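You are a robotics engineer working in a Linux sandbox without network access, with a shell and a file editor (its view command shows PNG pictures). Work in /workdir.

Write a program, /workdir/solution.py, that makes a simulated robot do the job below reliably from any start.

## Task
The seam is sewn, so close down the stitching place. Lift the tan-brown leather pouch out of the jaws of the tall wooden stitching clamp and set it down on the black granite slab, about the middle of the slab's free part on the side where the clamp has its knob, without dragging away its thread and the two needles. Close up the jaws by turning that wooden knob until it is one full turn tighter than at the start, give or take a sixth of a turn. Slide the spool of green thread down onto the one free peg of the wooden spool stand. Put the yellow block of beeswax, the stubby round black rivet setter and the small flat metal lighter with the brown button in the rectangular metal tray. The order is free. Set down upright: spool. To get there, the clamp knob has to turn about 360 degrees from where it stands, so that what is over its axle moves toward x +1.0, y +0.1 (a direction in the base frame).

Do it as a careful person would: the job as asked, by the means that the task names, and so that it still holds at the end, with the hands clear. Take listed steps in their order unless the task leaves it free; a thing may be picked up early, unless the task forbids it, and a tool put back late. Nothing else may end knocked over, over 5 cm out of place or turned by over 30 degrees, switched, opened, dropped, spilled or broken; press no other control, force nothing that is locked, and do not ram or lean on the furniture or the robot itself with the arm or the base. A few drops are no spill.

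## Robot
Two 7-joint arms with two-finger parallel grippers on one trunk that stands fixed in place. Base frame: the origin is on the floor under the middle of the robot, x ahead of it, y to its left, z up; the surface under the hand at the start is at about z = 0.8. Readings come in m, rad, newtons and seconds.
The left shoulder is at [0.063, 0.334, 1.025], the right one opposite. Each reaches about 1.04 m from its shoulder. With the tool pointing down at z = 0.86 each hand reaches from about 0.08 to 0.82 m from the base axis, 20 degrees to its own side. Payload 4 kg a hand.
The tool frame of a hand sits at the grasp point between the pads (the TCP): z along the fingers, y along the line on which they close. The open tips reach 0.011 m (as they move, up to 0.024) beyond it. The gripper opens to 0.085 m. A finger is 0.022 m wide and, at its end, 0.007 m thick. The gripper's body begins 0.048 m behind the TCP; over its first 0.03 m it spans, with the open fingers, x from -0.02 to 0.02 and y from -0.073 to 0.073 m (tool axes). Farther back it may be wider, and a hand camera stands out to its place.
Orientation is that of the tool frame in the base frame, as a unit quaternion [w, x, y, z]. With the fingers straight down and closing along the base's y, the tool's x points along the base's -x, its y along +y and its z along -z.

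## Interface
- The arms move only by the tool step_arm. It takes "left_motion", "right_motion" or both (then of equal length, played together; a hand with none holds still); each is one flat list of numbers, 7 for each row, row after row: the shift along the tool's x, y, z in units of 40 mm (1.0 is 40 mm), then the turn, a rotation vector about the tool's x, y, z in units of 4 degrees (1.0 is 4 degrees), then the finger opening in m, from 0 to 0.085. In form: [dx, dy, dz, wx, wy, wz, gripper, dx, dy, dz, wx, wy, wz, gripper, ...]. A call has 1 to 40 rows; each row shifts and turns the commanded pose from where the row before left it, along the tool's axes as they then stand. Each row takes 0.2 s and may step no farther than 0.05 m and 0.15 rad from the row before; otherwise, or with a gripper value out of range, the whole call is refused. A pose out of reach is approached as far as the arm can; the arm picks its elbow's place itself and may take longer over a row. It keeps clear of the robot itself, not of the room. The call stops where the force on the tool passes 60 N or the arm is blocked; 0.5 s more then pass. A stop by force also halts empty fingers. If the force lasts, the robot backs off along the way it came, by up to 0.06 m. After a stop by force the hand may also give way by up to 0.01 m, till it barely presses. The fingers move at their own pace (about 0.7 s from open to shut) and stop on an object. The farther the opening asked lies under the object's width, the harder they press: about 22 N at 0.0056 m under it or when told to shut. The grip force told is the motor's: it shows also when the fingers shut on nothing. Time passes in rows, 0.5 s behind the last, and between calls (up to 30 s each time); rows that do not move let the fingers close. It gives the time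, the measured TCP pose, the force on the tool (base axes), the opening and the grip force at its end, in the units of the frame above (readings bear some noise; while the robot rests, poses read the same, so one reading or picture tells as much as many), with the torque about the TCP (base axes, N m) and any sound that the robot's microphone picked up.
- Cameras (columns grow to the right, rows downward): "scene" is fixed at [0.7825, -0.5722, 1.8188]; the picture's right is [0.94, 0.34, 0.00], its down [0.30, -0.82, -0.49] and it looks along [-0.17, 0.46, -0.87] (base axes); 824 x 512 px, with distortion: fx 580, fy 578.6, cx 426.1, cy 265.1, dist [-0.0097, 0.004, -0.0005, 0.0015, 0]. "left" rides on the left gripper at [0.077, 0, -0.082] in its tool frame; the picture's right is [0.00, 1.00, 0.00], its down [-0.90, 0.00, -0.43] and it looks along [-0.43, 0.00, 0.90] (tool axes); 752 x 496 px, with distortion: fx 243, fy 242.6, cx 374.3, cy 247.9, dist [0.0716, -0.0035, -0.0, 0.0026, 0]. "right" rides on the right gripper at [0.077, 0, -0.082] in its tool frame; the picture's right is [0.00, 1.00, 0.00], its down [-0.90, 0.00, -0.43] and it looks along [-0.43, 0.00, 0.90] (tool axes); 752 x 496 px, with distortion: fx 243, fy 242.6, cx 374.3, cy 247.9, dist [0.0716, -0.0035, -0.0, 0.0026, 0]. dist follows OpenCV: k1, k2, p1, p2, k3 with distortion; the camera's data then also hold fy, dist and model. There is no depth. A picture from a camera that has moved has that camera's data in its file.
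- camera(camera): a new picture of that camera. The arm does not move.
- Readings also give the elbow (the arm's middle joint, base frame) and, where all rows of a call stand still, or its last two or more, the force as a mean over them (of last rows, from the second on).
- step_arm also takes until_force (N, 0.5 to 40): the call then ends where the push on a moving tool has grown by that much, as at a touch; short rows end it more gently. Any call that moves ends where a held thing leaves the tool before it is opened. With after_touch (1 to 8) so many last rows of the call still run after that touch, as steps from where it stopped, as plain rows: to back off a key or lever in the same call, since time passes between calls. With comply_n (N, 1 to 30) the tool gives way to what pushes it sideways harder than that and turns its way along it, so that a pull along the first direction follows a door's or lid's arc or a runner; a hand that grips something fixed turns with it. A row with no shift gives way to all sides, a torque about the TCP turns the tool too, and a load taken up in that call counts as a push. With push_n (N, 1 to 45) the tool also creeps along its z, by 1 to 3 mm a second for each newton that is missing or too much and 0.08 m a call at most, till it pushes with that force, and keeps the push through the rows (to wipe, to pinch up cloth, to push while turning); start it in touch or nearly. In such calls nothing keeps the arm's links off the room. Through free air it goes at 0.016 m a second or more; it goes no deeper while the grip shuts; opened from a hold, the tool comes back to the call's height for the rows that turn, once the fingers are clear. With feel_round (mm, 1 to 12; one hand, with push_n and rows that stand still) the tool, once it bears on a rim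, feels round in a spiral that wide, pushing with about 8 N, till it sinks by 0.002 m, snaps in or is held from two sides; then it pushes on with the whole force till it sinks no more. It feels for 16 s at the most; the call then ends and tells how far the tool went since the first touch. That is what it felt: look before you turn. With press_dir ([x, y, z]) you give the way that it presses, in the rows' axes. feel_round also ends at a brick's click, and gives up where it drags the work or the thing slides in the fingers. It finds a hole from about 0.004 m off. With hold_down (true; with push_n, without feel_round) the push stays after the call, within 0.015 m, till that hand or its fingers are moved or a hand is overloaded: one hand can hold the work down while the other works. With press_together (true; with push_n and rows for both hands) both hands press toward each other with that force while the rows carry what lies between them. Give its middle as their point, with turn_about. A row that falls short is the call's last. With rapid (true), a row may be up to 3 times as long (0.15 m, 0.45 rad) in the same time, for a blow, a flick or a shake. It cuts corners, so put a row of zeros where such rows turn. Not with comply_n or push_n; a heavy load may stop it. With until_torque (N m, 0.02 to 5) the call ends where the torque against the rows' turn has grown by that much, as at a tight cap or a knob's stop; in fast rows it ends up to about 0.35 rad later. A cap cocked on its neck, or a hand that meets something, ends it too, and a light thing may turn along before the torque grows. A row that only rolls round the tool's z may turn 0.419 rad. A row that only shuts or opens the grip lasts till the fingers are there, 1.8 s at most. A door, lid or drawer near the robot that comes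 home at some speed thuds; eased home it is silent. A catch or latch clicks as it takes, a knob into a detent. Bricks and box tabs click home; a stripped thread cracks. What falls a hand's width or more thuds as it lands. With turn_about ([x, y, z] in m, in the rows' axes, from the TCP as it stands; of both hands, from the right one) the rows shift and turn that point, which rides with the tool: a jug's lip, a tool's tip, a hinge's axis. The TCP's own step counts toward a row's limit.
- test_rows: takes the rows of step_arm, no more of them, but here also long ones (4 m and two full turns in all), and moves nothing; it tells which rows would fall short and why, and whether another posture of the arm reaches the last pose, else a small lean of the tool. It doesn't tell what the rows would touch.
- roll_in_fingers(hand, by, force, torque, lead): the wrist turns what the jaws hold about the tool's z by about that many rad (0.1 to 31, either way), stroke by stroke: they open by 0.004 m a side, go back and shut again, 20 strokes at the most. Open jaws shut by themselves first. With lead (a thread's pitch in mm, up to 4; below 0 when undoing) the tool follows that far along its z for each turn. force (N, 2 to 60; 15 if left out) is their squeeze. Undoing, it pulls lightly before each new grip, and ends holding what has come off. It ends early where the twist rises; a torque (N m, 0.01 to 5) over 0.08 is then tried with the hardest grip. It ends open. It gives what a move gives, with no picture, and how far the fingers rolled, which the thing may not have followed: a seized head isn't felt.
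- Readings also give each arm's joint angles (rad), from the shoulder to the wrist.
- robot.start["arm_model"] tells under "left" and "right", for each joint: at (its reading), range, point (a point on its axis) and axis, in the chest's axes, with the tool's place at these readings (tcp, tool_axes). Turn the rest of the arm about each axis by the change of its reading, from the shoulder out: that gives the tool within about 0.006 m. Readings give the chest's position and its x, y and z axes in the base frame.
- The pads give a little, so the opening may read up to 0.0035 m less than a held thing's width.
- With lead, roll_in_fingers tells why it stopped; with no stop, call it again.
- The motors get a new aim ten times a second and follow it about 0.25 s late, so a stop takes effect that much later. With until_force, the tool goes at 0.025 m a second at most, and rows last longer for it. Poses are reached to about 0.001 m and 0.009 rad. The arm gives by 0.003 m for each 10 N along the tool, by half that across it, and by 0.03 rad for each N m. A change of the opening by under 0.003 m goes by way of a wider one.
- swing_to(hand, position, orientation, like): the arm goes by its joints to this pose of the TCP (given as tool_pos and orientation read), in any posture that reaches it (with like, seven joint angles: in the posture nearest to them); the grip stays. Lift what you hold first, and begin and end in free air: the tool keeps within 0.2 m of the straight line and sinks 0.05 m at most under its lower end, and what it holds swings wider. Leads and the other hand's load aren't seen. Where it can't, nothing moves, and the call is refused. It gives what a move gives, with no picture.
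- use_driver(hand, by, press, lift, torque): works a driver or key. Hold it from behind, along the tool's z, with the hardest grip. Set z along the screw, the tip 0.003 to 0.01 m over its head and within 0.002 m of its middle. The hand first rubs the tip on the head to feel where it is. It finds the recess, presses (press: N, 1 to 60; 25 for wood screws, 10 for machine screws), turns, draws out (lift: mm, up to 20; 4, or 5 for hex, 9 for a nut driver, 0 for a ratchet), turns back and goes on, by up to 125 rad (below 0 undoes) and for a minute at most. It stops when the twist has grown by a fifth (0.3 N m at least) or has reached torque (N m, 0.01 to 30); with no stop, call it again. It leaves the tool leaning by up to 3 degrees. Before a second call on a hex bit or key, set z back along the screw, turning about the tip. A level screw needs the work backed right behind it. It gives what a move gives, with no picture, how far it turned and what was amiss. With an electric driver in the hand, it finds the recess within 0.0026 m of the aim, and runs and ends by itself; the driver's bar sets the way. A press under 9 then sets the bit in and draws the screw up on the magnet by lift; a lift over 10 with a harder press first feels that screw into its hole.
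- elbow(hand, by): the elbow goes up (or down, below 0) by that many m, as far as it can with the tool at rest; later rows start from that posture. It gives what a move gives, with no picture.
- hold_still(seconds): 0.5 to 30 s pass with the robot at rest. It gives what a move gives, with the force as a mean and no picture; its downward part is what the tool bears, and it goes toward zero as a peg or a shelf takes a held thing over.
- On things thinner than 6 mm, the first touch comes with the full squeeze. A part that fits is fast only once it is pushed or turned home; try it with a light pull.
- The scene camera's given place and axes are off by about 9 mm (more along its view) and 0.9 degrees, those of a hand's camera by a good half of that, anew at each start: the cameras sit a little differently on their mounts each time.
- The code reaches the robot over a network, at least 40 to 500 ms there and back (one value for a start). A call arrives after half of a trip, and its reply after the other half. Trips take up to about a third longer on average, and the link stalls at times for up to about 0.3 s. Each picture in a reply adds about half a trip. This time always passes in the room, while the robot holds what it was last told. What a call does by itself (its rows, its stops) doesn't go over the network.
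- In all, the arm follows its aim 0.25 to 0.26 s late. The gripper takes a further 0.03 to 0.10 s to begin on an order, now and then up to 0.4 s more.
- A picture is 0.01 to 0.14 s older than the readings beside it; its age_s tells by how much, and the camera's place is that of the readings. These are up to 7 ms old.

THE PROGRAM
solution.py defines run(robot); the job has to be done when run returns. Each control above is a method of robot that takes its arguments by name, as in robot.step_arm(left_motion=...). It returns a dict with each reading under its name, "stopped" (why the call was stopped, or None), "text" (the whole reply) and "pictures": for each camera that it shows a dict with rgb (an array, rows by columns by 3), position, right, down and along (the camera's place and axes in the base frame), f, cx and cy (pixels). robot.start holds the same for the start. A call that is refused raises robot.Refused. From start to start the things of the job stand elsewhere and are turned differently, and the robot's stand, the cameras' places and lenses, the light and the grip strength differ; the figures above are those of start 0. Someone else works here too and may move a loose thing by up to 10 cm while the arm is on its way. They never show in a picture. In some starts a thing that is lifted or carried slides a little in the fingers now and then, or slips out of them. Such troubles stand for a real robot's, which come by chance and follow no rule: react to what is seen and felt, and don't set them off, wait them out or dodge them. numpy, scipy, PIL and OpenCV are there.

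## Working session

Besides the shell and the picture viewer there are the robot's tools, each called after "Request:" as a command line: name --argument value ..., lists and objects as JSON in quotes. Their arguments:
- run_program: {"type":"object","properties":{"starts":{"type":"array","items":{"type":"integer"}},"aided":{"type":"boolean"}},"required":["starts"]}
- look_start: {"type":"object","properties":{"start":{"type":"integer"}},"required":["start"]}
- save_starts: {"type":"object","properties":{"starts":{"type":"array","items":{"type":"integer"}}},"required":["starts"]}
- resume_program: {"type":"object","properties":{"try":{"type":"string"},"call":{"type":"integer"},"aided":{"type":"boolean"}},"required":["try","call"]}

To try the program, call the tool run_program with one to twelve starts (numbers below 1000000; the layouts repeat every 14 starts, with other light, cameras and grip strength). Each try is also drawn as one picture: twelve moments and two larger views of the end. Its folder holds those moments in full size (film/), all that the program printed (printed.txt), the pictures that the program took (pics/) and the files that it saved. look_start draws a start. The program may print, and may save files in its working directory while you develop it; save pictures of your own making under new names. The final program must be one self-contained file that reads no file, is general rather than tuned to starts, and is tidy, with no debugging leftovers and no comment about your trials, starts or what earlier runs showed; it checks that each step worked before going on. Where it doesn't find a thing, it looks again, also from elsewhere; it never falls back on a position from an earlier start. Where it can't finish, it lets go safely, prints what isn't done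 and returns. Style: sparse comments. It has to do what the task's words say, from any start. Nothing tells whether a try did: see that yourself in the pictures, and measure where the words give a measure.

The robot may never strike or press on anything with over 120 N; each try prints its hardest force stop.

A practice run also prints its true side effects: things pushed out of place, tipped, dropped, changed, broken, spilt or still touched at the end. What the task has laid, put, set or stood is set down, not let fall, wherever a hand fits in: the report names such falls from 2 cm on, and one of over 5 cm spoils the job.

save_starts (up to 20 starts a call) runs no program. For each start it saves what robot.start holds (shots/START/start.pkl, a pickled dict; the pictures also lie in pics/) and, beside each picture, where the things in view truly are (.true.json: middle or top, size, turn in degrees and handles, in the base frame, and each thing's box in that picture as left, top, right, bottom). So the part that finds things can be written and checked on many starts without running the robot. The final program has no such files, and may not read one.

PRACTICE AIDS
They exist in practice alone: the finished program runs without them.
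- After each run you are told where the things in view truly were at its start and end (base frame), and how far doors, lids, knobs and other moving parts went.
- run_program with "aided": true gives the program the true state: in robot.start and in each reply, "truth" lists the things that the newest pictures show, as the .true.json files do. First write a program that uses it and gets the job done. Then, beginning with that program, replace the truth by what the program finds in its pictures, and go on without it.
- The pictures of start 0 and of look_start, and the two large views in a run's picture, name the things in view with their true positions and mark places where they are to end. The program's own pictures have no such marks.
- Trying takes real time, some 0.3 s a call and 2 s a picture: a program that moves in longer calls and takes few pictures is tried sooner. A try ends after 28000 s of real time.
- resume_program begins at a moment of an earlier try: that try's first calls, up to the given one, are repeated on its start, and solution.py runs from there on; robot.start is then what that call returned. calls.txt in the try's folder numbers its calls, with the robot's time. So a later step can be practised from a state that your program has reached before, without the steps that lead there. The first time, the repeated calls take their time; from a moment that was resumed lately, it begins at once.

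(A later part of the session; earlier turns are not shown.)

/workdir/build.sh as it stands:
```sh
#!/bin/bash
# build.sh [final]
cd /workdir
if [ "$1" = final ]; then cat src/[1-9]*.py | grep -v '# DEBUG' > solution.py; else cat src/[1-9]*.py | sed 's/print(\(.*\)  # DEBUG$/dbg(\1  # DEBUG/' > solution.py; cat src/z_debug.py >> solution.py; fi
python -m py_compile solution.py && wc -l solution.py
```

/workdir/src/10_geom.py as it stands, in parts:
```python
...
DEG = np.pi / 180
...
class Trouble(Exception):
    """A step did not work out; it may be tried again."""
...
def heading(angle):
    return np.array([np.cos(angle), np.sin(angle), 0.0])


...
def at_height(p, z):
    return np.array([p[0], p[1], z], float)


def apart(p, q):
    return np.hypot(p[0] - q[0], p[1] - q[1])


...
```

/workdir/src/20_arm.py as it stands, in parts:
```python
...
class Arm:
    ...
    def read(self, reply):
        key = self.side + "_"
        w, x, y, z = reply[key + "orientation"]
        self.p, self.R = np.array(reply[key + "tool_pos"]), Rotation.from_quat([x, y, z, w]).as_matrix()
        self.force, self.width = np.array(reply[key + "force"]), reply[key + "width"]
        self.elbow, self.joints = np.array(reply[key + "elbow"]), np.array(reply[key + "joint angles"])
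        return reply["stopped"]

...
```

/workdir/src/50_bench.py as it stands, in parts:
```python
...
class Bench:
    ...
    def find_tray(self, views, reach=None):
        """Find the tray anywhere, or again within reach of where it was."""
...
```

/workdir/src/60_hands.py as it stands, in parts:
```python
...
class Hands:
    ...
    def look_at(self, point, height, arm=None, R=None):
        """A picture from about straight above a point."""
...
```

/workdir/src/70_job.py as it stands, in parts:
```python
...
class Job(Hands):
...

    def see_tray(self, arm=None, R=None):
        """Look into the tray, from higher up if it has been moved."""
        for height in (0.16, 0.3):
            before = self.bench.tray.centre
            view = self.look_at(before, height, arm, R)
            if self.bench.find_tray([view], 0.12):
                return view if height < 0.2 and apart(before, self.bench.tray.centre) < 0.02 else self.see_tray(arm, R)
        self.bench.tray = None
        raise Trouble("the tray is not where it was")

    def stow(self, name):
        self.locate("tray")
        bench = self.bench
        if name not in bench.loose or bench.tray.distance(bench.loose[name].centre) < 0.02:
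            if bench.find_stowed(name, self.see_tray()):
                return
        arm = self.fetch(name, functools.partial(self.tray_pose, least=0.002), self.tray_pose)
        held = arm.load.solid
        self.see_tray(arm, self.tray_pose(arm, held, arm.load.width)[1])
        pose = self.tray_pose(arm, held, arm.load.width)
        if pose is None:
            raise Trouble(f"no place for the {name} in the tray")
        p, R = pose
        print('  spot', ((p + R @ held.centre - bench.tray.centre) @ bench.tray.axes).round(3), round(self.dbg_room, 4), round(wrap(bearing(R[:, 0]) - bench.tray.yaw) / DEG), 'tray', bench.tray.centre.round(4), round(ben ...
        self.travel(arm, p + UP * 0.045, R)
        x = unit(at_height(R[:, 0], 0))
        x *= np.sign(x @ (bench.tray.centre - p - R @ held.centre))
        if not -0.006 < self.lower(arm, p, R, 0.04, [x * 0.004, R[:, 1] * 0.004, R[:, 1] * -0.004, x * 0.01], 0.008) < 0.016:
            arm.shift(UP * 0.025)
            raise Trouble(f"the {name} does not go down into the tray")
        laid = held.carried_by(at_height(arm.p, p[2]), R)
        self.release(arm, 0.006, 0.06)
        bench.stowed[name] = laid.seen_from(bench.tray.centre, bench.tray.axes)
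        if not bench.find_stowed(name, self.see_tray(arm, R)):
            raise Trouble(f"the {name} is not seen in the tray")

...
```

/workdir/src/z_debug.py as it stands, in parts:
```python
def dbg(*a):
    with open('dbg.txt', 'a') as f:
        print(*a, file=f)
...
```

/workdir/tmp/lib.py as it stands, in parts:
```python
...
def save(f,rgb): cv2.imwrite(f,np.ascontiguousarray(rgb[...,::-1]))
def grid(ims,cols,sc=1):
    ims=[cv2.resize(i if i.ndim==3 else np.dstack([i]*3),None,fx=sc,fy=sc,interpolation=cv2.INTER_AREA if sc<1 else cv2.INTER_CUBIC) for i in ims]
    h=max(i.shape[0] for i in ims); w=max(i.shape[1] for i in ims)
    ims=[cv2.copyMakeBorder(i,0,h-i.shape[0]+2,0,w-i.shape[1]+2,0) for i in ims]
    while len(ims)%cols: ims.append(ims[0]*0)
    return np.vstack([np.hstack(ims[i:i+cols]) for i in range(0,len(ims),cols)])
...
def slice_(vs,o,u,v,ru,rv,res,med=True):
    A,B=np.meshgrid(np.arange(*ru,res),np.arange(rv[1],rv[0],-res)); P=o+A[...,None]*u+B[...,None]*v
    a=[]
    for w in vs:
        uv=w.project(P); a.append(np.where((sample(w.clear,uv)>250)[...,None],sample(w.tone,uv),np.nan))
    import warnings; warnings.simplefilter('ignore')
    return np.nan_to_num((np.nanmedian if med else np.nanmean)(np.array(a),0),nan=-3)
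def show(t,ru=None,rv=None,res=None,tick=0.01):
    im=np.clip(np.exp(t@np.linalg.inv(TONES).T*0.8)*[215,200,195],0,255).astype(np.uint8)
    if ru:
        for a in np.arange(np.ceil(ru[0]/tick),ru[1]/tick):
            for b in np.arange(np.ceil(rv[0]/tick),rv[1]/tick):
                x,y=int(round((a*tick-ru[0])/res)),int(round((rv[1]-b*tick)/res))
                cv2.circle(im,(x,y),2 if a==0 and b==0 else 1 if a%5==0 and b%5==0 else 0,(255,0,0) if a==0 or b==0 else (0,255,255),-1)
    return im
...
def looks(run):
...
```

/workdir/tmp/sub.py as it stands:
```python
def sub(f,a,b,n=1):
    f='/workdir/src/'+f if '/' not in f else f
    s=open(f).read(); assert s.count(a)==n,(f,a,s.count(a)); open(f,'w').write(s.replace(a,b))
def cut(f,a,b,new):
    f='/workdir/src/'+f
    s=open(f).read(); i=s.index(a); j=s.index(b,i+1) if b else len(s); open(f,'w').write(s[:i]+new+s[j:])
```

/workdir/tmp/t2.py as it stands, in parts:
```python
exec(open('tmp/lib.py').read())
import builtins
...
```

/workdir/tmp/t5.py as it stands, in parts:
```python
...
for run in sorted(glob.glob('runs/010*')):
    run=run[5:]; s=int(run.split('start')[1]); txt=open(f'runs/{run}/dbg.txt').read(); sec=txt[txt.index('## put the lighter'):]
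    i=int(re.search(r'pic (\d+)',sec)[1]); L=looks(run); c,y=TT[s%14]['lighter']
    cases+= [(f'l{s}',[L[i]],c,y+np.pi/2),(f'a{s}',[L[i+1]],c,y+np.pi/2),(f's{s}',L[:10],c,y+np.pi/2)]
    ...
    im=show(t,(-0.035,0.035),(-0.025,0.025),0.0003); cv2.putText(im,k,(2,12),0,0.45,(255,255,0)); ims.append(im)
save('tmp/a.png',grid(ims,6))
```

```bash
cd /workdir && cat > tmp/e.py <<'E'
exec(open('tmp/sub.py').read())
cut('70_job.py','    def see_tray','    def stow','''    def see_tray(self, arm=None, R=None):
        """Look into the tray, from higher up if it has been moved."""
        bench, found = self.bench, True
        for _ in range(4):
            before = bench.tray.centre
            view = self.look_at(before, 0.16 if found else 0.3, arm, R)
            found = bench.find_tray([view], 0.12)
            if found and apart(before, bench.tray.centre) < 0.02:
                return view
        bench.tray = None
        raise Trouble("the tray is not where it was")

''')
E
python tmp/e.py && ./build.sh && timeout 500 python tmp/t2.py 2>&1 | grep -v '^    pouch' | cut -c1-220
```

```text
1311 solution.py
0 roll | spool l w41 t0 tw85 1s | wax r w50 t32 tw13 [18, 22] y180 r4.0 2s | lighter r w14 t0 tw3 [-36, 16] y-90 r3.5 1s | setter r w20 t22 tw8 [-14, -16] y90 r1.0 2s
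1 roll | spool l w41 t0 tw75 1s | wax l w30 t12 tw-51 [28, 12] y-90 r4.0 0s | lighter l w14 t0 tw-43 [-36, 16] y90 r3.5 1s | setter r w20 t22 tw90 [-14, -14] y90 r2.3 1s
2 spool l w41 t0 tw94 2s | wax l w30 t0 tw47 [28, 12] y90 r4.0 0s | lighter l w42 t0 tw-47 [-44, 2] y-90 r4.0 1s | setter NONE(33)
3 spool l w41 t0 tw93 1s | wax r w30 t0 tw16 [28, 12] y90 r4.0 0s | lighter l w42 t0 tw20 [-44, 2] y-90 r4.0 0s | setter r w44 t12 tw-97 [-12, 0] y-90 r5.0 1s
4 spool l w41 t0 tw49 1s | wax l w30 t0 tw-23 [28, 12] y-90 r4.0 0s | lighter l w14 t0 tw-15 [-36, 16] y90 r3.5 0s | setter l w44 t0 tw72 [-10, 0] y90 r5.0 1s
5 spool l w41 t0 tw69 1s | wax l w30 t0 tw33 [28, 12] y90 r4.0 0s | lighter r w14 t0 tw-53 [-36, 16] y90 r3.5 1s | setter l w44 t12 tw-64 [-10, 0] y90 r5.0 1s
6 roll | spool l w41 t0 tw62 1s | wax l w30 t0 tw87 [28, 12] y90 r4.0 0s | lighter r w14 t0 tw-17 [-36, 16] y90 r3.5 1s | setter l w20 t12 tw99 [-12, -16] y90 r2.7 1s
7 roll | spool l w41 t0 tw62 1s | wax l w30 t0 tw87 [28, 12] y90 r4.0 0s | lighter r w14 t0 tw-20 [-36, 16] y90 r3.5 1s | setter l w20 t12 tw98 [-12, -16] y90 r2.7 1s
8 spool r w41 t22 tw-1 0s | wax l w30 t0 tw-87 [28, 12] y-90 r4.0 0s | lighter l w14 t0 tw-87 [-36, 16] y90 r3.5 1s | setter r w44 t22 tw103 [-10, 0] y90 r5.0 1s
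9 roll | spool l w41 t0 tw78 1s | wax l w30 t0 tw89 [28, 12] y90 r4.0 0s | lighter l w14 t0 tw89 [-36, 16] y90 r3.5 1s | setter r w20 t12 tw13 [-12, -16] y90 r2.7 1s
10 roll | spool l w41 t0 tw65 1s | wax l w30 t0 tw42 [28, 12] y90 r4.0 0s | lighter l w14 t0 tw37 [-36, 16] y90 r3.5 1s | setter r w20 t22 tw-65 [-14, -14] y90 r2.2 1s
11 spool l w41 t0 tw54 1s | wax l w30 t12 tw98 [32, 8] y0 r4.0 0s | lighter l w14 t0 tw8 [-36, 16] y90 r3.5 0s | setter l w44 t0 tw4 [-18, -22] y-0 r5.0 1s
12 spool l w41 t0 tw94 2s | wax r w30 t0 tw3 [28, 12] y90 r4.0 0s | lighter l w14 t0 tw75 [-36, 16] y90 r3.5 1s | setter r w44 t0 tw85 [-10, 0] y90 r5.0 1s
13 roll | spool l w41 t0 tw73 1s | wax l w30 t0 tw85 [28, 12] y90 r4.0 0s | lighter l w14 t0 tw83 [-36, 16] y-90 r3.5 1s | setter r w20 t12 tw-9 [-12, -16] y90 r2.7 1s
```

Request:
run_program --starts '[42,43,44,45,47,48,49,51,52,53,54,55]'

```text
start 42: the program ran to its end; ended at 671 s after 318 calls; force stops 0; side effects: none; picture: runs/011_start42/film.png
truly, at the start (base frame, m): unstitched key pouch middle [0.905, -0.003, 1.06], turned -87.0 degrees; granite slab east end top [0.96, -0.125, 0.83], turned -90.0 degrees; clamp knob middle [0.76, -0.047, 0.88], turned to 0.0 degrees (shut -660.0, open 1800.0); thread spool middle [0.544, 0.35, 0.823], turned 22.0 degrees; sixth spool peg top [0.45, -0.05, 0.814], turned -90.0 degrees; beeswax block middle [0.649, 0.224, 0.809], turned -83.0 degrees; scrap tray top [0.549, -0.376, 0.804], turned -88.0 degrees; rivet setter middle [0.855, -0.213, 0.81], turned -85.0 degrees; scrap tray middle [0.549, -0.376, 0.815], turned -88.0 degrees; mini lighter middle [0.637, -0.244, 0.806], turned 100.0 degrees; thread spool middle [0.45, 0.07, 0.837], turned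 -30.0 degrees; thread spool middle [0.45, 0.13, 0.837], turned -50.0 degrees; thread spool middle [0.45, 0.01, 0.837], turned -10.0 degrees; thread spool middle [0.45, 0.19, 0.837], turned -70.0 degrees; spool stand middle [0.45, 0.1, 0.831], turned -90.0 degrees; thread spool middle [0.45, 0.25, 0.837], turned -90.0 degrees
truly, at the end (base frame, m): unstitched key pouch middle [0.952, -0.129, 0.837], turned -8.0 degrees; granite slab east end top [0.96, -0.125, 0.83], turned -90.0 degrees; clamp knob middle [0.76, -0.044, 0.88], turned to -359.0 degrees (shut -660.0, open 1800.0); thread spool middle [0.452, -0.051, 0.837], turned 62.0 degrees; sixth spool peg top [0.45, -0.05, 0.814], turned -90.0 degrees; beeswax block middle [0.571, -0.396, 0.813], turned -87.0 degrees; scrap tray top [0.549, -0.376, 0.804], turned -88.0 degrees; rivet setter middle [0.534, -0.365, 0.814], turned 91.0 degrees; scrap tray middle [0.549, -0.376, 0.815], turned -88.0 degrees; mini lighter middle [0.564, -0.341, 0.81], turned 91.0 degrees; thread spool middle [0.45, 0.25, 0.837], turned -90.0 degrees; lighter button middle [0.547, -0.349, 0.81], slid to -0.0 (shut 0.0, open 0.003)
truly, parts that move: clamp knob turns from -660 (shut) to 1800 (open) degrees: 0 at the start, -359 to 0.1 on the way, -359 at the end; lighter button slides from 0 (shut) to 3 (open) mm: -0 at the start, -0 to -0 on the way, -0 at the end; moving jaw slides from -6 (shut) to 15 (open) mm: 0 at the start, -3 to 0 on the way, -3 at the end
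put the setter in the tray: the setter is not seen in the tray
put the setter in the tray: the setter is nowhere to be seen
put the setter in the tray: the setter is nowhere to be seen

start 43: the program ran to its end; ended at 615 s after 308 calls; force stops 0; side effects: none; picture: runs/011_start43/film.png
truly, at the start (base frame, m): unstitched key pouch middle [0.855, 0.147, 1.06], turned -87.0 degrees; granite slab east end top [0.91, 0.025, 0.83], turned -90.0 degrees; clamp knob middle [0.71, 0.103, 0.88], turned to 0.0 degrees (shut -660.0, open 1800.0); thread spool middle [0.523, 0.276, 0.823], turned 69.0 degrees; sixth spool peg top [0.4, 0.1, 0.814], turned -90.0 degrees; beeswax block middle [0.646, 0.358, 0.809], turned 131.0 degrees; scrap tray top [0.42, -0.277, 0.804], turned 166.0 degrees; rivet setter middle [0.805, -0.063, 0.81], turned -85.0 degrees; scrap tray middle [0.42, -0.277, 0.815], turned 166.0 degrees; mini lighter middle [0.356, -0.097, 0.806], turned 60.0 degrees; thread spool middle [0.4, 0.16, 0.837], turned -10.0 degrees; thread spool middle [0.4, 0.22, 0.837], turned -30.0 degrees; thread spool middle [0.4, 0.28, 0.837], turned -50.0 degrees; lighter button middle [0.338, -0.094, 0.806], slid to -0.0 (shut 0.0, open 0.003); spool stand middle [0.4, 0.25, 0.831], turned -90.0 degrees; thread spool middle [0.4, 0.34, 0.837], turned -70.0 degrees
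truly, at the end (base frame, m): unstitched key pouch middle [0.911, 0.027, 0.837], turned -7.0 degrees; granite slab east end top [0.91, 0.025, 0.83], turned -90.0 degrees; clamp knob middle [0.71, 0.106, 0.88], turned to -360.8 degrees (shut -660.0, open 1800.0); thread spool middle [0.399, 0.101, 0.837], turned 109.0 degrees; sixth spool peg top [0.4, 0.1, 0.814], turned -90.0 degrees; beeswax block middle [0.455, -0.272, 0.813], turned 78.0 degrees; scrap tray top [0.422, -0.277, 0.804], turned 165.0 degrees; rivet setter middle [0.413, -0.29, 0.814], turned 165.0 degrees; scrap tray middle [0.422, -0.277, 0.815], turned 165.0 degrees; mini lighter middle [0.392, -0.254, 0.81], turned -14.0 degrees; thread spool middle [0.4, 0.4, 0.837], turned -90.0 degrees; thread spool middle [0.4, 0.34, 0.837], turned -70.0 degrees; thread spool middle [0.4, 0.28, 0.837], turned -50.0 degrees; thread spool middle [0.4, 0.22, 0.837], turned -30.0 degrees; glue brush middle [0.58, 0.55, 0.805], turned -86.0 degrees; spool stand middle [0.4, 0.25, 0.831], turned -90.0 degrees
truly, parts that move: clamp knob turns from -660 (shut) to 1800 (open) degrees: 0 at the start, -360.9 to 0 on the way, -360.8 at the end; lighter button slides from 0 (shut) to 3 (open) mm: -0 at the start, -0 to -0 on the way, -0 at the end; moving jaw slides from -6 (shut) to 15 (open) mm: 0 at the start, -3 to 0 on the way, -3 at the end; orange pouch flap turns from 0 (shut) to 165 (open) degrees: -0 at the start, -0 to -0 on the way, -0 at the end
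put the setter in the tray: the setter is not seen in the tray
put the setter in the tray: the setter is nowhere to be seen

start 44: the program ran to its end; ended at 491 s after 230 calls; force stops 0; side effects: none; picture: runs/011_start44/film.png
truly, at the start (base frame, m): unstitched key pouch middle [0.755, 0.047, 1.06], turned -87.0 degrees; granite slab east end top [0.81, -0.075, 0.83], turned -90.0 degrees; clamp knob middle [0.61, 0.003, 0.88], turned to 0.0 degrees (shut -660.0, open 1800.0); thread spool middle [0.384, 0.11, 0.823], turned -72.0 degrees; sixth spool peg top [0.3, 0.0, 0.814], turned -90.0 degrees; beeswax block middle [0.445, 0.229, 0.809], turned 173.0 degrees; scrap tray top [0.249, -0.294, 0.804], turned 63.0 degrees; rivet setter middle [0.705, -0.163, 0.81], turned -85.0 degrees; scrap tray middle [0.249, -0.294, 0.815], turned 63.0 degrees; mini lighter middle [0.323, -0.064, 0.806], turned 97.0 degrees; thread spool middle [0.3, 0.06, 0.837], turned -10.0 degrees; thread spool middle [0.3, 0.12, 0.837], turned -30.0 degrees; thread spool middle [0.3, 0.18, 0.837], turned -50.0 degrees; wool dauber middle [0.552, -0.294, 0.807], turned 120.0 degrees; wool dauber middle [0.537, -0.343, 0.807], turned 112.0 degrees; moving jaw middle [0.659, 0.023, 0.935], slid to 0.0 (shut -0.006, open 0.015)
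truly, at the end (base frame, m): unstitched key pouch middle [0.807, -0.073, 0.837], turned 14.0 degrees; granite slab east end top [0.81, -0.075, 0.83], turned -90.0 degrees; clamp knob middle [0.61, 0.006, 0.88], turned to -358.8 degrees (shut -660.0, open 1800.0); thread spool middle [0.301, 0.001, 0.837], turned -2.0 degrees; sixth spool peg top [0.3, 0.0, 0.814], turned -90.0 degrees; beeswax block middle [0.247, -0.325, 0.813], turned 153.0 degrees; scrap tray top [0.249, -0.294, 0.804], turned 63.0 degrees; rivet setter middle [0.257, -0.279, 0.814], turned 63.0 degrees; scrap tray middle [0.249, -0.294, 0.815], turned 63.0 degrees; mini lighter middle [0.272, -0.256, 0.81], turned 63.0 degrees; sanding block middle [0.505, -0.47, 0.815], turned -85.0 degrees; thread spool middle [0.3, 0.3, 0.837], turned -90.0 degrees; glue brush middle [0.48, 0.45, 0.805], turned -86.0 degrees; wool dauber middle [0.537, -0.343, 0.807], turned 112.0 degrees; thread spool middle [0.3, 0.24, 0.837], turned -70.0 degrees; bone folder middle [0.51, 0.611, 0.803], turned -82.0 degrees
truly, parts that move: clamp knob turns from -660 (shut) to 1800 (open) degrees: 0 at the start, -358.9 to 0 on the way, -358.8 at the end; moving jaw slides from -6 (shut) to 15 (open) mm: 0 at the start, -3 to 0 on the way, -3 at the end; lighter button slides from 0 (shut) to 3 (open) mm: -0 at the start, -0 to 0.3 on the way, -0 at the end

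start 45: the program ran to its end; ended at 431 s after 186 calls; force stops 0; side effects: none; picture: runs/011_start45/film.png
truly, at the start (base frame, m): unstitched key pouch middle [0.805, -0.003, 1.06], turned -87.0 degrees; granite slab east end top [0.86, -0.125, 0.83], turned -90.0 degrees; clamp knob middle [0.66, -0.047, 0.88], turned to 0.0 degrees (shut -660.0, open 1800.0); thread spool middle [0.437, 0.114, 0.823], turned -169.0 degrees; sixth spool peg top [0.35, -0.05, 0.814], turned -90.0 degrees; beeswax block middle [0.419, 0.22, 0.809], turned -94.0 degrees; scrap tray top [0.291, -0.201, 0.804], turned -48.0 degrees; rivet setter middle [0.755, -0.213, 0.81], turned -85.0 degrees; scrap tray middle [0.291, -0.201, 0.815], turned -48.0 degrees; mini lighter middle [0.478, -0.027, 0.806], turned 169.0 degrees; thread spool middle [0.35, 0.07, 0.837], turned -30.0 degrees; thread spool middle [0.35, 0.13, 0.837], turned -50.0 degrees; thread spool middle [0.35, 0.01, 0.837], turned -10.0 degrees; thread spool middle [0.35, 0.19, 0.837], turned -70.0 degrees; spool stand middle [0.35, 0.1, 0.831], turned -90.0 degrees; thread spool middle [0.35, 0.25, 0.837], turned -90.0 degrees
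truly, at the end (base frame, m): unstitched key pouch middle [0.858, -0.123, 0.837], turned -14.0 degrees; granite slab east end top [0.86, -0.125, 0.83], turned -90.0 degrees; clamp knob middle [0.66, -0.044, 0.88], turned to -361.5 degrees (shut -660.0, open 1800.0); thread spool middle [0.35, -0.051, 0.837], turned -99.0 degrees; sixth spool peg top [0.35, -0.05, 0.814], turned -90.0 degrees; beeswax block middle [0.322, -0.199, 0.813], turned 131.0 degrees; scrap tray top [0.291, -0.201, 0.804], turned -48.0 degrees; rivet setter middle [0.755, -0.213, 0.81], turned -85.0 degrees; scrap tray middle [0.291, -0.201, 0.815], turned -48.0 degrees; mini lighter middle [0.263, -0.166, 0.81], turned 132.0 degrees; thread spool middle [0.35, 0.25, 0.837], turned -90.0 degrees; glue brush middle [0.53, 0.4, 0.805], turned -86.0 degrees; sanding block middle [0.555, -0.52, 0.815], turned -85.0 degrees; wool dauber middle [0.587, -0.393, 0.807], turned 112.0 degrees; bone folder middle [0.56, 0.561, 0.803], turned -82.0 degrees; wool dauber middle [0.602, -0.344, 0.807], turned 120.0 degrees
truly, parts that move: clamp knob turns from -660 (shut) to 1800 (open) degrees: 0 at the start, -361.9 to 0 on the way, -361.5 at the end; lighter button slides from 0 (shut) to 3 (open) mm: -0 at the start, -0 to 0.3 on the way, -0 at the end; moving jaw slides from -6 (shut) to 15 (open) mm: 0 at the start, -3 to 0 on the way, -3 at the end
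put the setter in the tray: no clear way for the right arm
put the setter in the tray: no clear way for the right arm
put the setter in the tray: no clear way for the right arm

start 47: the program ran to its end; ended at 445 s after 211 calls; force stops 0; side effects: none; picture: runs/011_start47/film.png
truly, at the start (base frame, m): unstitched key pouch middle [0.755, 0.247, 1.06], turned -87.0 degrees; granite slab east end top [0.81, 0.125, 0.83], turned -90.0 degrees; clamp knob middle [0.61, 0.203, 0.88], turned to 0.0 degrees (shut -660.0, open 1800.0); thread spool middle [0.392, 0.312, 0.823], turned -106.0 degrees; sixth spool peg top [0.3, 0.2, 0.814], turned -90.0 degrees; beeswax block middle [0.428, 0.479, 0.809], turned -19.0 degrees; scrap tray top [0.357, -0.223, 0.804], turned -120.0 degrees; rivet setter middle [0.705, 0.037, 0.81], turned -85.0 degrees; scrap tray middle [0.357, -0.223, 0.815], turned -120.0 degrees; mini lighter middle [0.335, -0.105, 0.806], turned -34.0 degrees; thread spool middle [0.3, 0.26, 0.837], turned -10.0 degrees; thread spool middle [0.3, 0.32, 0.837], turned -30.0 degrees; lighter button middle [0.339, -0.087, 0.806], slid to -0.0 (shut 0.0, open 0.003); thread spool middle [0.3, 0.38, 0.837], turned -50.0 degrees; wool dauber middle [0.537, -0.143, 0.807], turned 112.0 degrees; wool dauber middle [0.552, -0.094, 0.807], turned 120.0 degrees
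truly, at the end (base frame, m): unstitched key pouch middle [0.805, 0.127, 0.837], turned -15.0 degrees; granite slab east end top [0.81, 0.125, 0.83], turned -90.0 degrees; clamp knob middle [0.61, 0.206, 0.88], turned to -359.3 degrees (shut -660.0, open 1800.0); thread spool middle [0.3, 0.2, 0.837], turned -67.0 degrees; sixth spool peg top [0.3, 0.2, 0.814], turned -90.0 degrees; beeswax block middle [0.351, -0.253, 0.813], turned -28.0 degrees; scrap tray top [0.355, -0.222, 0.804], turned -120.0 degrees; rivet setter middle [0.353, -0.197, 0.814], turned 150.0 degrees; scrap tray middle [0.355, -0.222, 0.815], turned -120.0 degrees; mini lighter middle [0.388, -0.198, 0.81], turned -120.0 degrees; thread spool middle [0.3, 0.5, 0.837], turned -90.0 degrees; thread spool middle [0.3, 0.44, 0.837], turned -70.0 degrees; thread spool middle [0.3, 0.38, 0.837], turned -50.0 degrees; thread spool middle [0.3, 0.32, 0.837], turned -30.0 degrees; spool stand middle [0.3, 0.35, 0.831], turned -90.0 degrees; thread spool middle [0.3, 0.26, 0.837], turned -10.0 degrees
truly, parts that move: clamp knob turns from -660 (shut) to 1800 (open) degrees: 0 at the start, -359.3 to 0 on the way, -359.3 at the end; lighter button slides from 0 (shut) to 3 (open) mm: -0 at the start, -0 to -0 on the way, -0 at the end; moving jaw slides from -6 (shut) to 15 (open) mm: 0 at the start, -3 to 0 on the way, -3 at the end

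start 48: the program ran to its end; ended at 496 s after 238 calls; force stops 0; side effects: none; picture: runs/011_start48/film.png
truly, at the start (base frame, m): unstitched key pouch middle [0.805, 0.297, 1.06], turned -87.0 degrees; granite slab east end top [0.86, 0.175, 0.83], turned -90.0 degrees; clamp knob middle [0.66, 0.253, 0.88], turned to 0.0 degrees (shut -660.0, open 1800.0); thread spool middle [0.453, 0.671, 0.823], turned -31.0 degrees; sixth spool peg top [0.35, 0.25, 0.814], turned -90.0 degrees; beeswax block middle [0.589, 0.552, 0.809], turned 12.0 degrees; scrap tray top [0.334, -0.061, 0.804], turned -57.0 degrees; rivet setter middle [0.755, 0.087, 0.81], turned -85.0 degrees; scrap tray middle [0.334, -0.061, 0.815], turned -57.0 degrees; mini lighter middle [0.464, -0.142, 0.806], turned -76.0 degrees; wool dauber middle [0.602, -0.044, 0.807], turned 120.0 degrees; wool dauber middle [0.587, -0.093, 0.807], turned 112.0 degrees; lighter button middle [0.479, -0.131, 0.806], slid to -0.0 (shut 0.0, open 0.003); thread spool middle [0.35, 0.31, 0.837], turned -10.0 degrees; thread spool middle [0.35, 0.37, 0.837], turned -30.0 degrees; sanding block middle [0.555, -0.22, 0.815], turned -85.0 degrees
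truly, at the end (base frame, m): unstitched key pouch middle [0.859, 0.175, 0.837], turned -15.0 degrees; granite slab east end top [0.86, 0.175, 0.83], turned -90.0 degrees; clamp knob middle [0.66, 0.256, 0.88], turned to -358.5 degrees (shut -660.0, open 1800.0); thread spool middle [0.35, 0.25, 0.837], turned -31.0 degrees; sixth spool peg top [0.35, 0.25, 0.814], turned -90.0 degrees; beeswax block middle [0.359, -0.079, 0.813], turned 33.0 degrees; scrap tray top [0.334, -0.061, 0.804], turned -57.0 degrees; rivet setter middle [0.331, -0.054, 0.814], turned -57.0 degrees; scrap tray middle [0.334, -0.061, 0.815], turned -57.0 degrees; mini lighter middle [0.329, -0.023, 0.81], turned -58.0 degrees; thread spool middle [0.35, 0.49, 0.837], turned -70.0 degrees; thread spool middle [0.35, 0.43, 0.837], turned -50.0 degrees; thread spool middle [0.35, 0.55, 0.837], turned -90.0 degrees; thread spool middle [0.35, 0.37, 0.837], turned -30.0 degrees; spool stand middle [0.35, 0.4, 0.831], turned -90.0 degrees; thread spool middle [0.35, 0.31, 0.837], turned -10.0 degrees
truly, parts that move: clamp knob turns from -660 (shut) to 1800 (open) degrees: 0 at the start, -358.6 to 0.1 on the way, -358.5 at the end; lighter button slides from 0 (shut) to 3 (open) mm: -0 at the start, -0 to -0 on the way, -0 at the end; moving jaw slides from -6 (shut) to 15 (open) mm: 0 at the start, -3 to 0 on the way, -3 at the end; orange pouch flap turns from 0 (shut) to 165 (open) degrees: -0 at the start, -0 to -0 on the way, -0 at the end

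start 49: the program ran to its end; ended at 548 s after 221 calls; force stops 0; side effects: none; picture: runs/011_start49/film.png
truly, at the start (base frame, m): unstitched key pouch middle [0.805, 0.297, 1.06], turned -87.0 degrees; granite slab east end top [0.86, 0.175, 0.83], turned -90.0 degrees; clamp knob middle [0.66, 0.253, 0.88], turned to 0.0 degrees (shut -660.0, open 1800.0); thread spool middle [0.447, 0.269, 0.823], turned 176.0 degrees; sixth spool peg top [0.35, 0.25, 0.814], turned -90.0 degrees; beeswax block middle [0.589, 0.604, 0.809], turned 67.0 degrees; scrap tray top [0.309, -0.111, 0.804], turned 117.0 degrees; rivet setter middle [0.755, 0.087, 0.81], turned -85.0 degrees; scrap tray middle [0.309, -0.111, 0.815], turned 117.0 degrees; mini lighter middle [0.456, 0.168, 0.806], turned -44.0 degrees; thread spool middle [0.35, 0.31, 0.837], turned -10.0 degrees; wool dauber middle [0.587, -0.093, 0.807], turned 112.0 degrees; wool dauber middle [0.602, -0.044, 0.807], turned 120.0 degrees; thread spool middle [0.35, 0.37, 0.837], turned -30.0 degrees; sanding block middle [0.555, -0.22, 0.815], turned -85.0 degrees; thread spool middle [0.35, 0.43, 0.837], turned -50.0 degrees
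truly, at the end (base frame, m): unstitched key pouch middle [0.858, 0.177, 0.837], turned -15.0 degrees; granite slab east end top [0.86, 0.175, 0.83], turned -90.0 degrees; clamp knob middle [0.66, 0.256, 0.88], turned to -359.6 degrees (shut -660.0, open 1800.0); thread spool middle [0.351, 0.25, 0.837], turned -134.0 degrees; sixth spool peg top [0.35, 0.25, 0.814], turned -90.0 degrees; beeswax block middle [0.33, -0.131, 0.813], turned 27.0 degrees; scrap tray top [0.309, -0.11, 0.804], turned 117.0 degrees; rivet setter middle [0.307, -0.103, 0.814], turned -63.0 degrees; scrap tray middle [0.309, -0.11, 0.815], turned 117.0 degrees; mini lighter middle [0.307, -0.072, 0.81], turned -63.0 degrees; thread spool middle [0.35, 0.49, 0.837], turned -70.0 degrees; thread spool middle [0.35, 0.43, 0.837], turned -50.0 degrees; thread spool middle [0.35, 0.55, 0.837], turned -90.0 degrees; thread spool middle [0.35, 0.37, 0.837], turned -30.0 degrees; spool stand middle [0.35, 0.4, 0.831], turned -90.0 degrees; thread spool middle [0.35, 0.31, 0.837], turned -10.0 degrees
truly, parts that move: clamp knob turns from -660 (shut) to 1800 (open) degrees: 0 at the start, -359.7 to 0 on the way, -359.6 at the end; moving jaw slides from -6 (shut) to 15 (open) mm: 0 at the start, -3 to 0 on the way, -3 at the end; lighter button slides from 0 (shut) to 3 (open) mm: -0 at the start, -0 to -0 on the way, -0 at the end; orange pouch flap turns from 0 (shut) to 165 (open) degrees: -0 at the start, -0 to -0 on the way, -0 at the end
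put the setter in the tray: the setter is not seen in the tray

start 51: the program ran to its end; ended at 815 s after 336 calls; force stops 0; side effects: none; picture: runs/011_start51/film.png
truly, at the start (base frame, m): unstitched key pouch middle [0.805, 0.197, 1.06], turned -87.0 degrees; granite slab east end top [0.86, 0.075, 0.83], turned -90.0 degrees; clamp knob middle [0.66, 0.153, 0.88], turned to 0.0 degrees (shut -660.0, open 1800.0); thread spool middle [0.381, 0.584, 0.823], turned -46.0 degrees; sixth spool peg top [0.35, 0.15, 0.814], turned -90.0 degrees; beeswax block middle [0.446, 0.208, 0.809], turned 136.0 degrees; scrap tray top [0.477, 0.0, 0.804], turned 141.0 degrees; rivet setter middle [0.755, -0.013, 0.81], turned -85.0 degrees; scrap tray middle [0.477, 0.0, 0.815], turned 141.0 degrees; mini lighter middle [0.276, -0.07, 0.806], turned -174.0 degrees; thread spool middle [0.35, 0.21, 0.837], turned -10.0 degrees; thread spool middle [0.35, 0.27, 0.837], turned -30.0 degrees; lighter button middle [0.284, -0.086, 0.806], slid to -0.0 (shut 0.0, open 0.003); thread spool middle [0.35, 0.33, 0.837], turned -50.0 degrees; thread spool middle [0.35, 0.39, 0.837], turned -70.0 degrees; spool stand middle [0.35, 0.3, 0.831], turned -90.0 degrees
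truly, at the end (base frame, m): unstitched key pouch middle [0.857, 0.073, 0.837], turned -15.0 degrees; granite slab east end top [0.86, 0.075, 0.83], turned -90.0 degrees; clamp knob middle [0.66, 0.156, 0.88], turned to -358.1 degrees (shut -660.0, open 1800.0); thread spool middle [0.35, 0.15, 0.837], turned -46.0 degrees; sixth spool peg top [0.35, 0.15, 0.814], turned -90.0 degrees; beeswax block middle [0.506, -0.01, 0.813], turned -129.0 degrees; scrap tray top [0.477, 0.0, 0.804], turned 141.0 degrees; rivet setter middle [0.456, -0.008, 0.814], turned 141.0 degrees; scrap tray middle [0.477, 0.0, 0.815], turned 141.0 degrees; mini lighter middle [0.459, 0.035, 0.81], turned -40.0 degrees; thread spool middle [0.35, 0.45, 0.837], turned -90.0 degrees; thread spool middle [0.35, 0.39, 0.837], turned -70.0 degrees; thread spool middle [0.35, 0.33, 0.837], turned -50.0 degrees; thread spool middle [0.35, 0.27, 0.837], turned -30.0 degrees; spool stand middle [0.35, 0.3, 0.831], turned -90.0 degrees; glue brush middle [0.53, 0.6, 0.805], turned -86.0 degrees
truly, parts that move: clamp knob turns from -660 (shut) to 1800 (open) degrees: 0 at the start, -358.1 to 0 on the way, -358.1 at the end; lighter button slides from 0 (shut) to 3 (open) mm: -0 at the start, -0 to -0 on the way, -0 at the end; moving jaw slides from -6 (shut) to 15 (open) mm: 0 at the start, -3 to 0 on the way, -3 at the end
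put the setter in the tray: the setter is not seen in the tray
put the setter in the tray: the setter is nowhere to be seen
put the setter in the tray: the setter is nowhere to be seen

start 52: the program ran to its end; ended at 828 s after 349 calls; force stops 0; side effects: none; picture: runs/011_start52/film.png
truly, at the start (base frame, m): unstitched key pouch middle [0.805, 0.247, 1.06], turned -87.0 degrees; granite slab east end top [0.86, 0.125, 0.83], turned -90.0 degrees; clamp knob middle [0.66, 0.203, 0.88], turned to 0.0 degrees (shut -660.0, open 1800.0); thread spool middle [0.464, 0.64, 0.823], turned 61.0 degrees; sixth spool peg top [0.35, 0.2, 0.814], turned -90.0 degrees; beeswax block middle [0.55, 0.402, 0.809], turned 174.0 degrees; scrap tray top [0.393, -0.143, 0.804], turned 75.0 degrees; rivet setter middle [0.755, 0.037, 0.81], turned -85.0 degrees; scrap tray middle [0.393, -0.143, 0.815], turned 75.0 degrees; mini lighter middle [0.367, 0.051, 0.806], turned -155.0 degrees; thread spool middle [0.35, 0.26, 0.837], turned -10.0 degrees; thread spool middle [0.35, 0.32, 0.837], turned -30.0 degrees; wool dauber middle [0.587, -0.143, 0.807], turned 112.0 degrees; wool dauber middle [0.602, -0.094, 0.807], turned 120.0 degrees; moving jaw middle [0.709, 0.222, 0.935], slid to 0.0 (shut -0.006, open 0.015); lighter button middle [0.38, 0.038, 0.806], slid to -0.0 (shut 0.0, open 0.003)
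truly, at the end (base frame, m): unstitched key pouch middle [0.856, 0.128, 0.837], turned 13.0 degrees; granite slab east end top [0.86, 0.125, 0.83], turned -90.0 degrees; clamp knob middle [0.66, 0.206, 0.88], turned to -358.3 degrees (shut -660.0, open 1800.0); thread spool middle [0.351, 0.2, 0.837], turned 80.0 degrees; sixth spool peg top [0.35, 0.2, 0.814], turned -90.0 degrees; beeswax block middle [0.397, -0.172, 0.813], turned 166.0 degrees; scrap tray top [0.393, -0.143, 0.804], turned 75.0 degrees; rivet setter middle [0.38, -0.123, 0.814], turned 76.0 degrees; scrap tray middle [0.393, -0.143, 0.815], turned 75.0 degrees; mini lighter middle [0.42, -0.111, 0.81], turned -105.0 degrees; thread spool middle [0.35, 0.44, 0.837], turned -70.0 degrees; thread spool middle [0.35, 0.38, 0.837], turned -50.0 degrees; thread spool middle [0.35, 0.32, 0.837], turned -30.0 degrees; spool stand middle [0.35, 0.35, 0.831], turned -90.0 degrees; thread spool middle [0.35, 0.26, 0.837], turned -10.0 degrees; edge slicker middle [0.588, -0.42, 0.812], turned -8.0 degrees
truly, parts that move: clamp knob turns from -660 (shut) to 1800 (open) degrees: 0 at the start, -358.5 to 0.1 on the way, -358.3 at the end; moving jaw slides from -6 (shut) to 15 (open) mm: 0 at the start, -3 to 0 on the way, -3 at the end; lighter button slides from 0 (shut) to 3 (open) mm: -0 at the start, -0 to -0 on the way, -0 at the end; orange pouch flap turns from 0 (shut) to 165 (open) degrees: -0 at the start, -0 to -0 on the way, -0 at the end
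put the lighter in the tray: the lighter is not seen in the tray
put the setter in the tray: the setter is not seen in the tray
put the setter in the tray: the setter is nowhere to be seen
put the setter in the tray: the setter is nowhere to be seen

start 53: the program ran to its end; ended at 491 s after 207 calls; force stops 0; side effects: none; picture: runs/011_start53/film.png
truly, at the start (base frame, m): unstitched key pouch middle [0.756, 0.347, 1.06], turned -87.0 degrees; granite slab east end top [0.81, 0.225, 0.83], turned -90.0 degrees; clamp knob middle [0.61, 0.303, 0.88], turned to 0.0 degrees (shut -660.0, open 1800.0); thread spool middle [0.388, 0.446, 0.823], turned -119.0 degrees; sixth spool peg top [0.3, 0.3, 0.814], turned -90.0 degrees; beeswax block middle [0.709, 0.663, 0.809], turned -11.0 degrees; scrap tray top [0.254, 0.158, 0.804], turned -132.0 degrees; rivet setter middle [0.705, 0.137, 0.81], turned -85.0 degrees; scrap tray middle [0.254, 0.158, 0.815], turned -132.0 degrees; mini lighter middle [0.529, 0.131, 0.806], turned 72.0 degrees; thread spool middle [0.3, 0.48, 0.837], turned -50.0 degrees; thread spool middle [0.3, 0.54, 0.837], turned -70.0 degrees; thread spool middle [0.3, 0.42, 0.837], turned -30.0 degrees; thread spool middle [0.3, 0.6, 0.837], turned -90.0 degrees; thread spool middle [0.3, 0.36, 0.837], turned -10.0 degrees; spool stand middle [0.3, 0.45, 0.831], turned -90.0 degrees
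truly, at the end (base frame, m): unstitched key pouch middle [0.803, 0.223, 0.837], turned -10.0 degrees; granite slab east end top [0.81, 0.225, 0.83], turned -90.0 degrees; clamp knob middle [0.61, 0.306, 0.88], turned to -358.5 degrees (shut -660.0, open 1800.0); thread spool middle [0.3, 0.301, 0.837], turned -89.0 degrees; sixth spool peg top [0.3, 0.3, 0.814], turned -90.0 degrees; beeswax block middle [0.268, 0.189, 0.813], turned 49.0 degrees; scrap tray top [0.251, 0.158, 0.804], turned -131.0 degrees; rivet setter middle [0.254, 0.132, 0.814], turned -40.0 degrees; scrap tray middle [0.251, 0.158, 0.815], turned -131.0 degrees; mini lighter middle [0.216, 0.141, 0.81], turned 50.0 degrees; thread spool middle [0.3, 0.48, 0.837], turned -50.0 degrees; thread spool middle [0.3, 0.42, 0.837], turned -30.0 degrees; thread spool middle [0.3, 0.54, 0.837], turned -70.0 degrees; thread spool middle [0.3, 0.36, 0.837], turned -10.0 degrees; thread spool middle [0.3, 0.6, 0.837], turned -90.0 degrees; spool stand middle [0.3, 0.45, 0.831], turned -90.0 degrees
truly, parts that move: clamp knob turns from -660 (shut) to 1800 (open) degrees: 0 at the start, -358.6 to 0.2 on the way, -358.5 at the end; moving jaw slides from -6 (shut) to 15 (open) mm: 0 at the start, -3 to 0 on the way, -3 at the end; lighter button slides from 0 (shut) to 3 (open) mm: -0 at the start, -0 to -0 on the way, -0 at the end; orange pouch flap turns from 0 (shut) to 165 (open) degrees: -0 at the start, -0 to -0 on the way, -0 at the end

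start 54: the program ran to its end; ended at 475 s after 214 calls; force stops 0; side effects: none; picture: runs/011_start54/film.png
truly, at the start (base frame, m): unstitched key pouch middle [0.755, 0.047, 1.06], turned -87.0 degrees; granite slab east end top [0.81, -0.075, 0.83], turned -90.0 degrees; clamp knob middle [0.61, 0.003, 0.88], turned to 0.0 degrees (shut -660.0, open 1800.0); thread spool middle [0.423, 0.084, 0.823], turned -83.0 degrees; sixth spool peg top [0.3, 0.0, 0.814], turned -90.0 degrees; beeswax block middle [0.384, 0.141, 0.809], turned -166.0 degrees; scrap tray top [0.293, -0.295, 0.804], turned -83.0 degrees; rivet setter middle [0.705, -0.163, 0.81], turned -85.0 degrees; scrap tray middle [0.293, -0.295, 0.815], turned -83.0 degrees; mini lighter middle [0.52, -0.103, 0.806], turned 150.0 degrees; thread spool middle [0.3, 0.12, 0.837], turned -30.0 degrees; thread spool middle [0.3, 0.06, 0.837], turned -10.0 degrees; thread spool middle [0.3, 0.18, 0.837], turned -50.0 degrees; thread spool middle [0.3, 0.24, 0.837], turned -70.0 degrees; spool stand middle [0.3, 0.15, 0.831], turned -90.0 degrees; moving jaw middle [0.659, 0.023, 0.935], slid to 0.0 (shut -0.006, open 0.015)
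truly, at the end (base frame, m): unstitched key pouch middle [0.802, -0.072, 0.837], turned -8.0 degrees; granite slab east end top [0.81, -0.075, 0.83], turned -90.0 degrees; clamp knob middle [0.61, 0.006, 0.88], turned to -359.2 degrees (shut -660.0, open 1800.0); thread spool middle [0.301, 0.0, 0.837], turned -33.0 degrees; sixth spool peg top [0.3, 0.0, 0.814], turned -90.0 degrees; beeswax block middle [0.307, -0.323, 0.813], turned -173.0 degrees; scrap tray top [0.293, -0.295, 0.804], turned -83.0 degrees; rivet setter middle [0.293, -0.288, 0.814], turned -84.0 degrees; scrap tray middle [0.293, -0.295, 0.815], turned -83.0 degrees; mini lighter middle [0.303, -0.26, 0.81], turned -84.0 degrees; sanding block middle [0.505, -0.47, 0.815], turned -85.0 degrees; thread spool middle [0.3, 0.3, 0.837], turned -90.0 degrees; glue brush middle [0.48, 0.45, 0.805], turned -86.0 degrees; wool dauber middle [0.537, -0.343, 0.807], turned 112.0 degrees; thread spool middle [0.3, 0.24, 0.837], turned -70.0 degrees; bone folder middle [0.51, 0.611, 0.803], turned -82.0 degrees
truly, parts that move: clamp knob turns from -660 (shut) to 1800 (open) degrees: 0 at the start, -359.4 to 0.1 on the way, -359.2 at the end; moving jaw slides from -6 (shut) to 15 (open) mm: 0 at the start, -3 to 0 on the way, -3 at the end; lighter button slides from 0 (shut) to 3 (open) mm: -0 at the start, -0 to -0 on the way, -0 at the end

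start 55: the program ran to its end; ended at 492 s after 241 calls; force stops 0; side effects: none; picture: runs/011_start55/film.png
truly, at the start (base frame, m): unstitched key pouch middle [0.805, 0.197, 1.06], turned -87.0 degrees; granite slab east end top [0.86, 0.075, 0.83], turned -90.0 degrees; clamp knob middle [0.66, 0.153, 0.88], turned to 0.0 degrees (shut -660.0, open 1800.0); thread spool middle [0.386, 0.563, 0.823], turned 177.0 degrees; sixth spool peg top [0.35, 0.15, 0.814], turned -90.0 degrees; beeswax block middle [0.536, 0.329, 0.809], turned -144.0 degrees; scrap tray top [0.36, -0.145, 0.804], turned 118.0 degrees; rivet setter middle [0.755, -0.013, 0.81], turned -85.0 degrees; scrap tray middle [0.36, -0.145, 0.815], turned 118.0 degrees; mini lighter middle [0.486, -0.059, 0.806], turned 12.0 degrees; thread spool middle [0.35, 0.21, 0.837], turned -10.0 degrees; thread spool middle [0.35, 0.27, 0.837], turned -30.0 degrees; thread spool middle [0.35, 0.33, 0.837], turned -50.0 degrees; lighter button middle [0.476, -0.044, 0.806], slid to -0.0 (shut 0.0, open 0.003); spool stand middle [0.35, 0.3, 0.831], turned -90.0 degrees; thread spool middle [0.35, 0.39, 0.837], turned -70.0 degrees
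truly, at the end (base frame, m): unstitched key pouch middle [0.855, 0.076, 0.837], turned -10.0 degrees; granite slab east end top [0.86, 0.075, 0.83], turned -90.0 degrees; clamp knob middle [0.66, 0.156, 0.88], turned to -357.9 degrees (shut -660.0, open 1800.0); thread spool middle [0.35, 0.148, 0.837], turned -166.0 degrees; sixth spool peg top [0.35, 0.15, 0.814], turned -90.0 degrees; beeswax block middle [0.383, -0.165, 0.813], turned -152.0 degrees; scrap tray top [0.359, -0.146, 0.804], turned 118.0 degrees; rivet setter middle [0.336, -0.134, 0.814], turned 29.0 degrees; scrap tray middle [0.359, -0.146, 0.815], turned 118.0 degrees; mini lighter middle [0.357, -0.106, 0.81], turned 116.0 degrees; thread spool middle [0.35, 0.45, 0.837], turned -90.0 degrees; thread spool middle [0.35, 0.39, 0.837], turned -70.0 degrees; thread spool middle [0.35, 0.33, 0.837], turned -50.0 degrees; thread spool middle [0.35, 0.27, 0.837], turned -30.0 degrees; spool stand middle [0.35, 0.3, 0.831], turned -90.0 degrees; glue brush middle [0.53, 0.6, 0.805], turned -86.0 degrees
truly, parts that move: clamp knob turns from -660 (shut) to 1800 (open) degrees: 0 at the start, -357.9 to 0 on the way, -357.9 at the end; lighter button slides from 0 (shut) to 3 (open) mm: -0 at the start, -0 to -0 on the way, -0 at the end; moving jaw slides from -6 (shut) to 15 (open) mm: 0 at the start, -3 to 0 on the way, -3 at the end
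```

```bash
cd /workdir && for s in 42 43 49 51 52; do echo == $s; sed -n '/## put the lighter/,$p' runs/011_start$s/dbg.txt | grep -A14 -m2 -e 'spot' | grep -e spot -e down -e 'in tray' -e '!!' -e pic | cut -c1-120 | tail -12; done; echo; sed -n '/## put the setter/,$p' runs/011_start45/dbg.txt | head -12; grep -h 'down' runs/011*/dbg.txt | grep -v pouch | awk '{print $0}' | cut -c1-60 | awk 'BEGIN{n=0}{n++; if ($0 ~ /0\.0[1-5][0-9]*\]/) print}END{print n}'
```

```text
== 42
  spot [-0.012 -0.016 -0.001] 0.0004 90 tray [ 0.5481 -0.3769  0.8156] -88.5
  down True [0.0011 0.0005 0.0001] 0.0192 [-0.4  0.   0.1]
    [pic 40 right]
  in tray setter 0.54 [ 0.044 -0.038]
  in tray setter 0.5 [-0.043 -0.04 ]
  in tray setter 0.47 [0.058 0.021]
!! the setter is not seen in the tray
    [pic 41 right]
  in tray setter 0.54 [ 0.044 -0.038]
  in tray setter 0.49 [-0.045 -0.04 ]
  in tray setter 0.47 [0.058 0.021]
    [pic 42 left]
== 43
  spot [-0.008 -0.014 -0.001] 0.002 90 tray [ 0.4226 -0.2769  0.8154] -14.6
  down True [ 0.0013 -0.     -0.0001] 0.0194 [-0.3  0.4  0.4]
    [pic 42 right]
  in tray setter 0.56 [-0.006 -0.015]
  in tray setter 0.52 [ 0.045 -0.039]
  in tray setter 0.43 [-0.06   0.023]
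!! the setter is not seen in the tray
    [pic 43 right]
  in tray setter 0.57 [-0.006 -0.015]
  in tray setter 0.53 [ 0.045 -0.039]
  in tray setter 0.43 [-0.06   0.024]
    [pic 44 left]
== 49
    [pic 35 left]
    [pic 36 left]
    [pic 37 left]
  spot [-0.008  0.    -0.001] 0.005 0 tray [ 0.3094 -0.1104  0.8151] -63.1
  down True [0.0008 0.0005 0.0002] 0.0437 [0.3 0.4 0. ]
    [pic 39 left]
  in tray setter 0.6 [-0.007  0.002]
  in tray setter 0.56 [-0.002 -0.04 ]
  in tray setter 0.52 [ 0.045 -0.039]
!! the setter is not seen in the tray
    [pic 40 right]
  in tray setter 0.62 [-0.007  0.002]
== 51
  spot [-0.012 -0.018 -0.001] 0.002 90 tray [ 0.4773 -0.0002  0.8146] -38.8
  down True [-0.0003 -0.0016 -0.0001] 0.0187 [-0.3  0.3  0.5]
    [pic 41 right]
  in tray setter 0.56 [-0.043 -0.039]
  in tray setter 0.53 [-0.011 -0.021]
  in tray setter 0.5 [ 0.061 -0.023]
!! the setter is not seen in the tray
    [pic 42 left]
  in tray setter 0.58 [-0.042 -0.039]
  in tray setter 0.51 [ 0.045 -0.039]
  in tray setter 0.51 [-0.011 -0.021]
    [pic 43 left]
== 52
  spot [-0.016 -0.022 -0.001] -0.002 90 tray [ 0.3929 -0.1438  0.8156] -104.2
  down True [ 0.0011 -0.0009  0.0245] 0.0191 [ 0.9 -0.1 -0.8]
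  down True [0.0039 0.0006 0.002 ] 0.0191 [-0.1  1.3  1.3]
    [pic 42 right]
  in tray setter 0.5 [ 0.036 -0.04 ]
  in tray setter 0.47 [-0.042  0.04 ]
  in tray setter 0.46 [0.052 0.023]
!! the setter is not seen in the tray
    [pic 43 right]
  in tray setter 0.5 [ 0.037 -0.04 ]
  in tray setter 0.47 [-0.042  0.04 ]
  in tray setter 0.46 [0.052 0.023]

## put the setter in the tray
!! no clear way for the right arm
## put the setter in the tray
!! no clear way for the right arm
## put the setter in the tray
!! no clear way for the right arm
  down True [ 0.0011 -0.0009  0.0245] 0.0191 [ 0.9 -0.1 -0.8
48
```

```bash
cd /workdir && cat > tmp/t8.py <<'E'
exec(open('tmp/lib.py').read())
import re
ims=[]; cases=[]
for run in sorted(glob.glob('runs/011*')):
    run=run[5:]; txt=open(f'runs/{run}/dbg.txt').read()
    if 'in tray setter' not in txt: continue
    sec=txt[txt.index('## put the setter'):]; k=sec.index('in tray setter'); i=int(re.findall(r'pic (\d+)',sec[:k])[-1])
    m=re.findall(r'spot .* tray \[(.*)\] (\S+)',sec[:k])[-1]; c=np.array(m[0].split(),float); y=float(m[1])*DEG
    v=looks(run)[i]; cases.append((run,v,c,y))
    t=slice_([v],at_height(c,0.814),heading(y),heading(y+np.pi/2),(-0.075,0.075),(-0.055,0.055),0.00045)
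    im=show(t); cv2.putText(im,run[-2:],(2,12),0,0.45,(255,255,0)); ims.append(im)
pickle.dump(cases,open('tmp/tray.pkl','wb'))
save('tmp/a.png',grid(ims,4))
E
python tmp/t8.py
```

```text
(no output)
```

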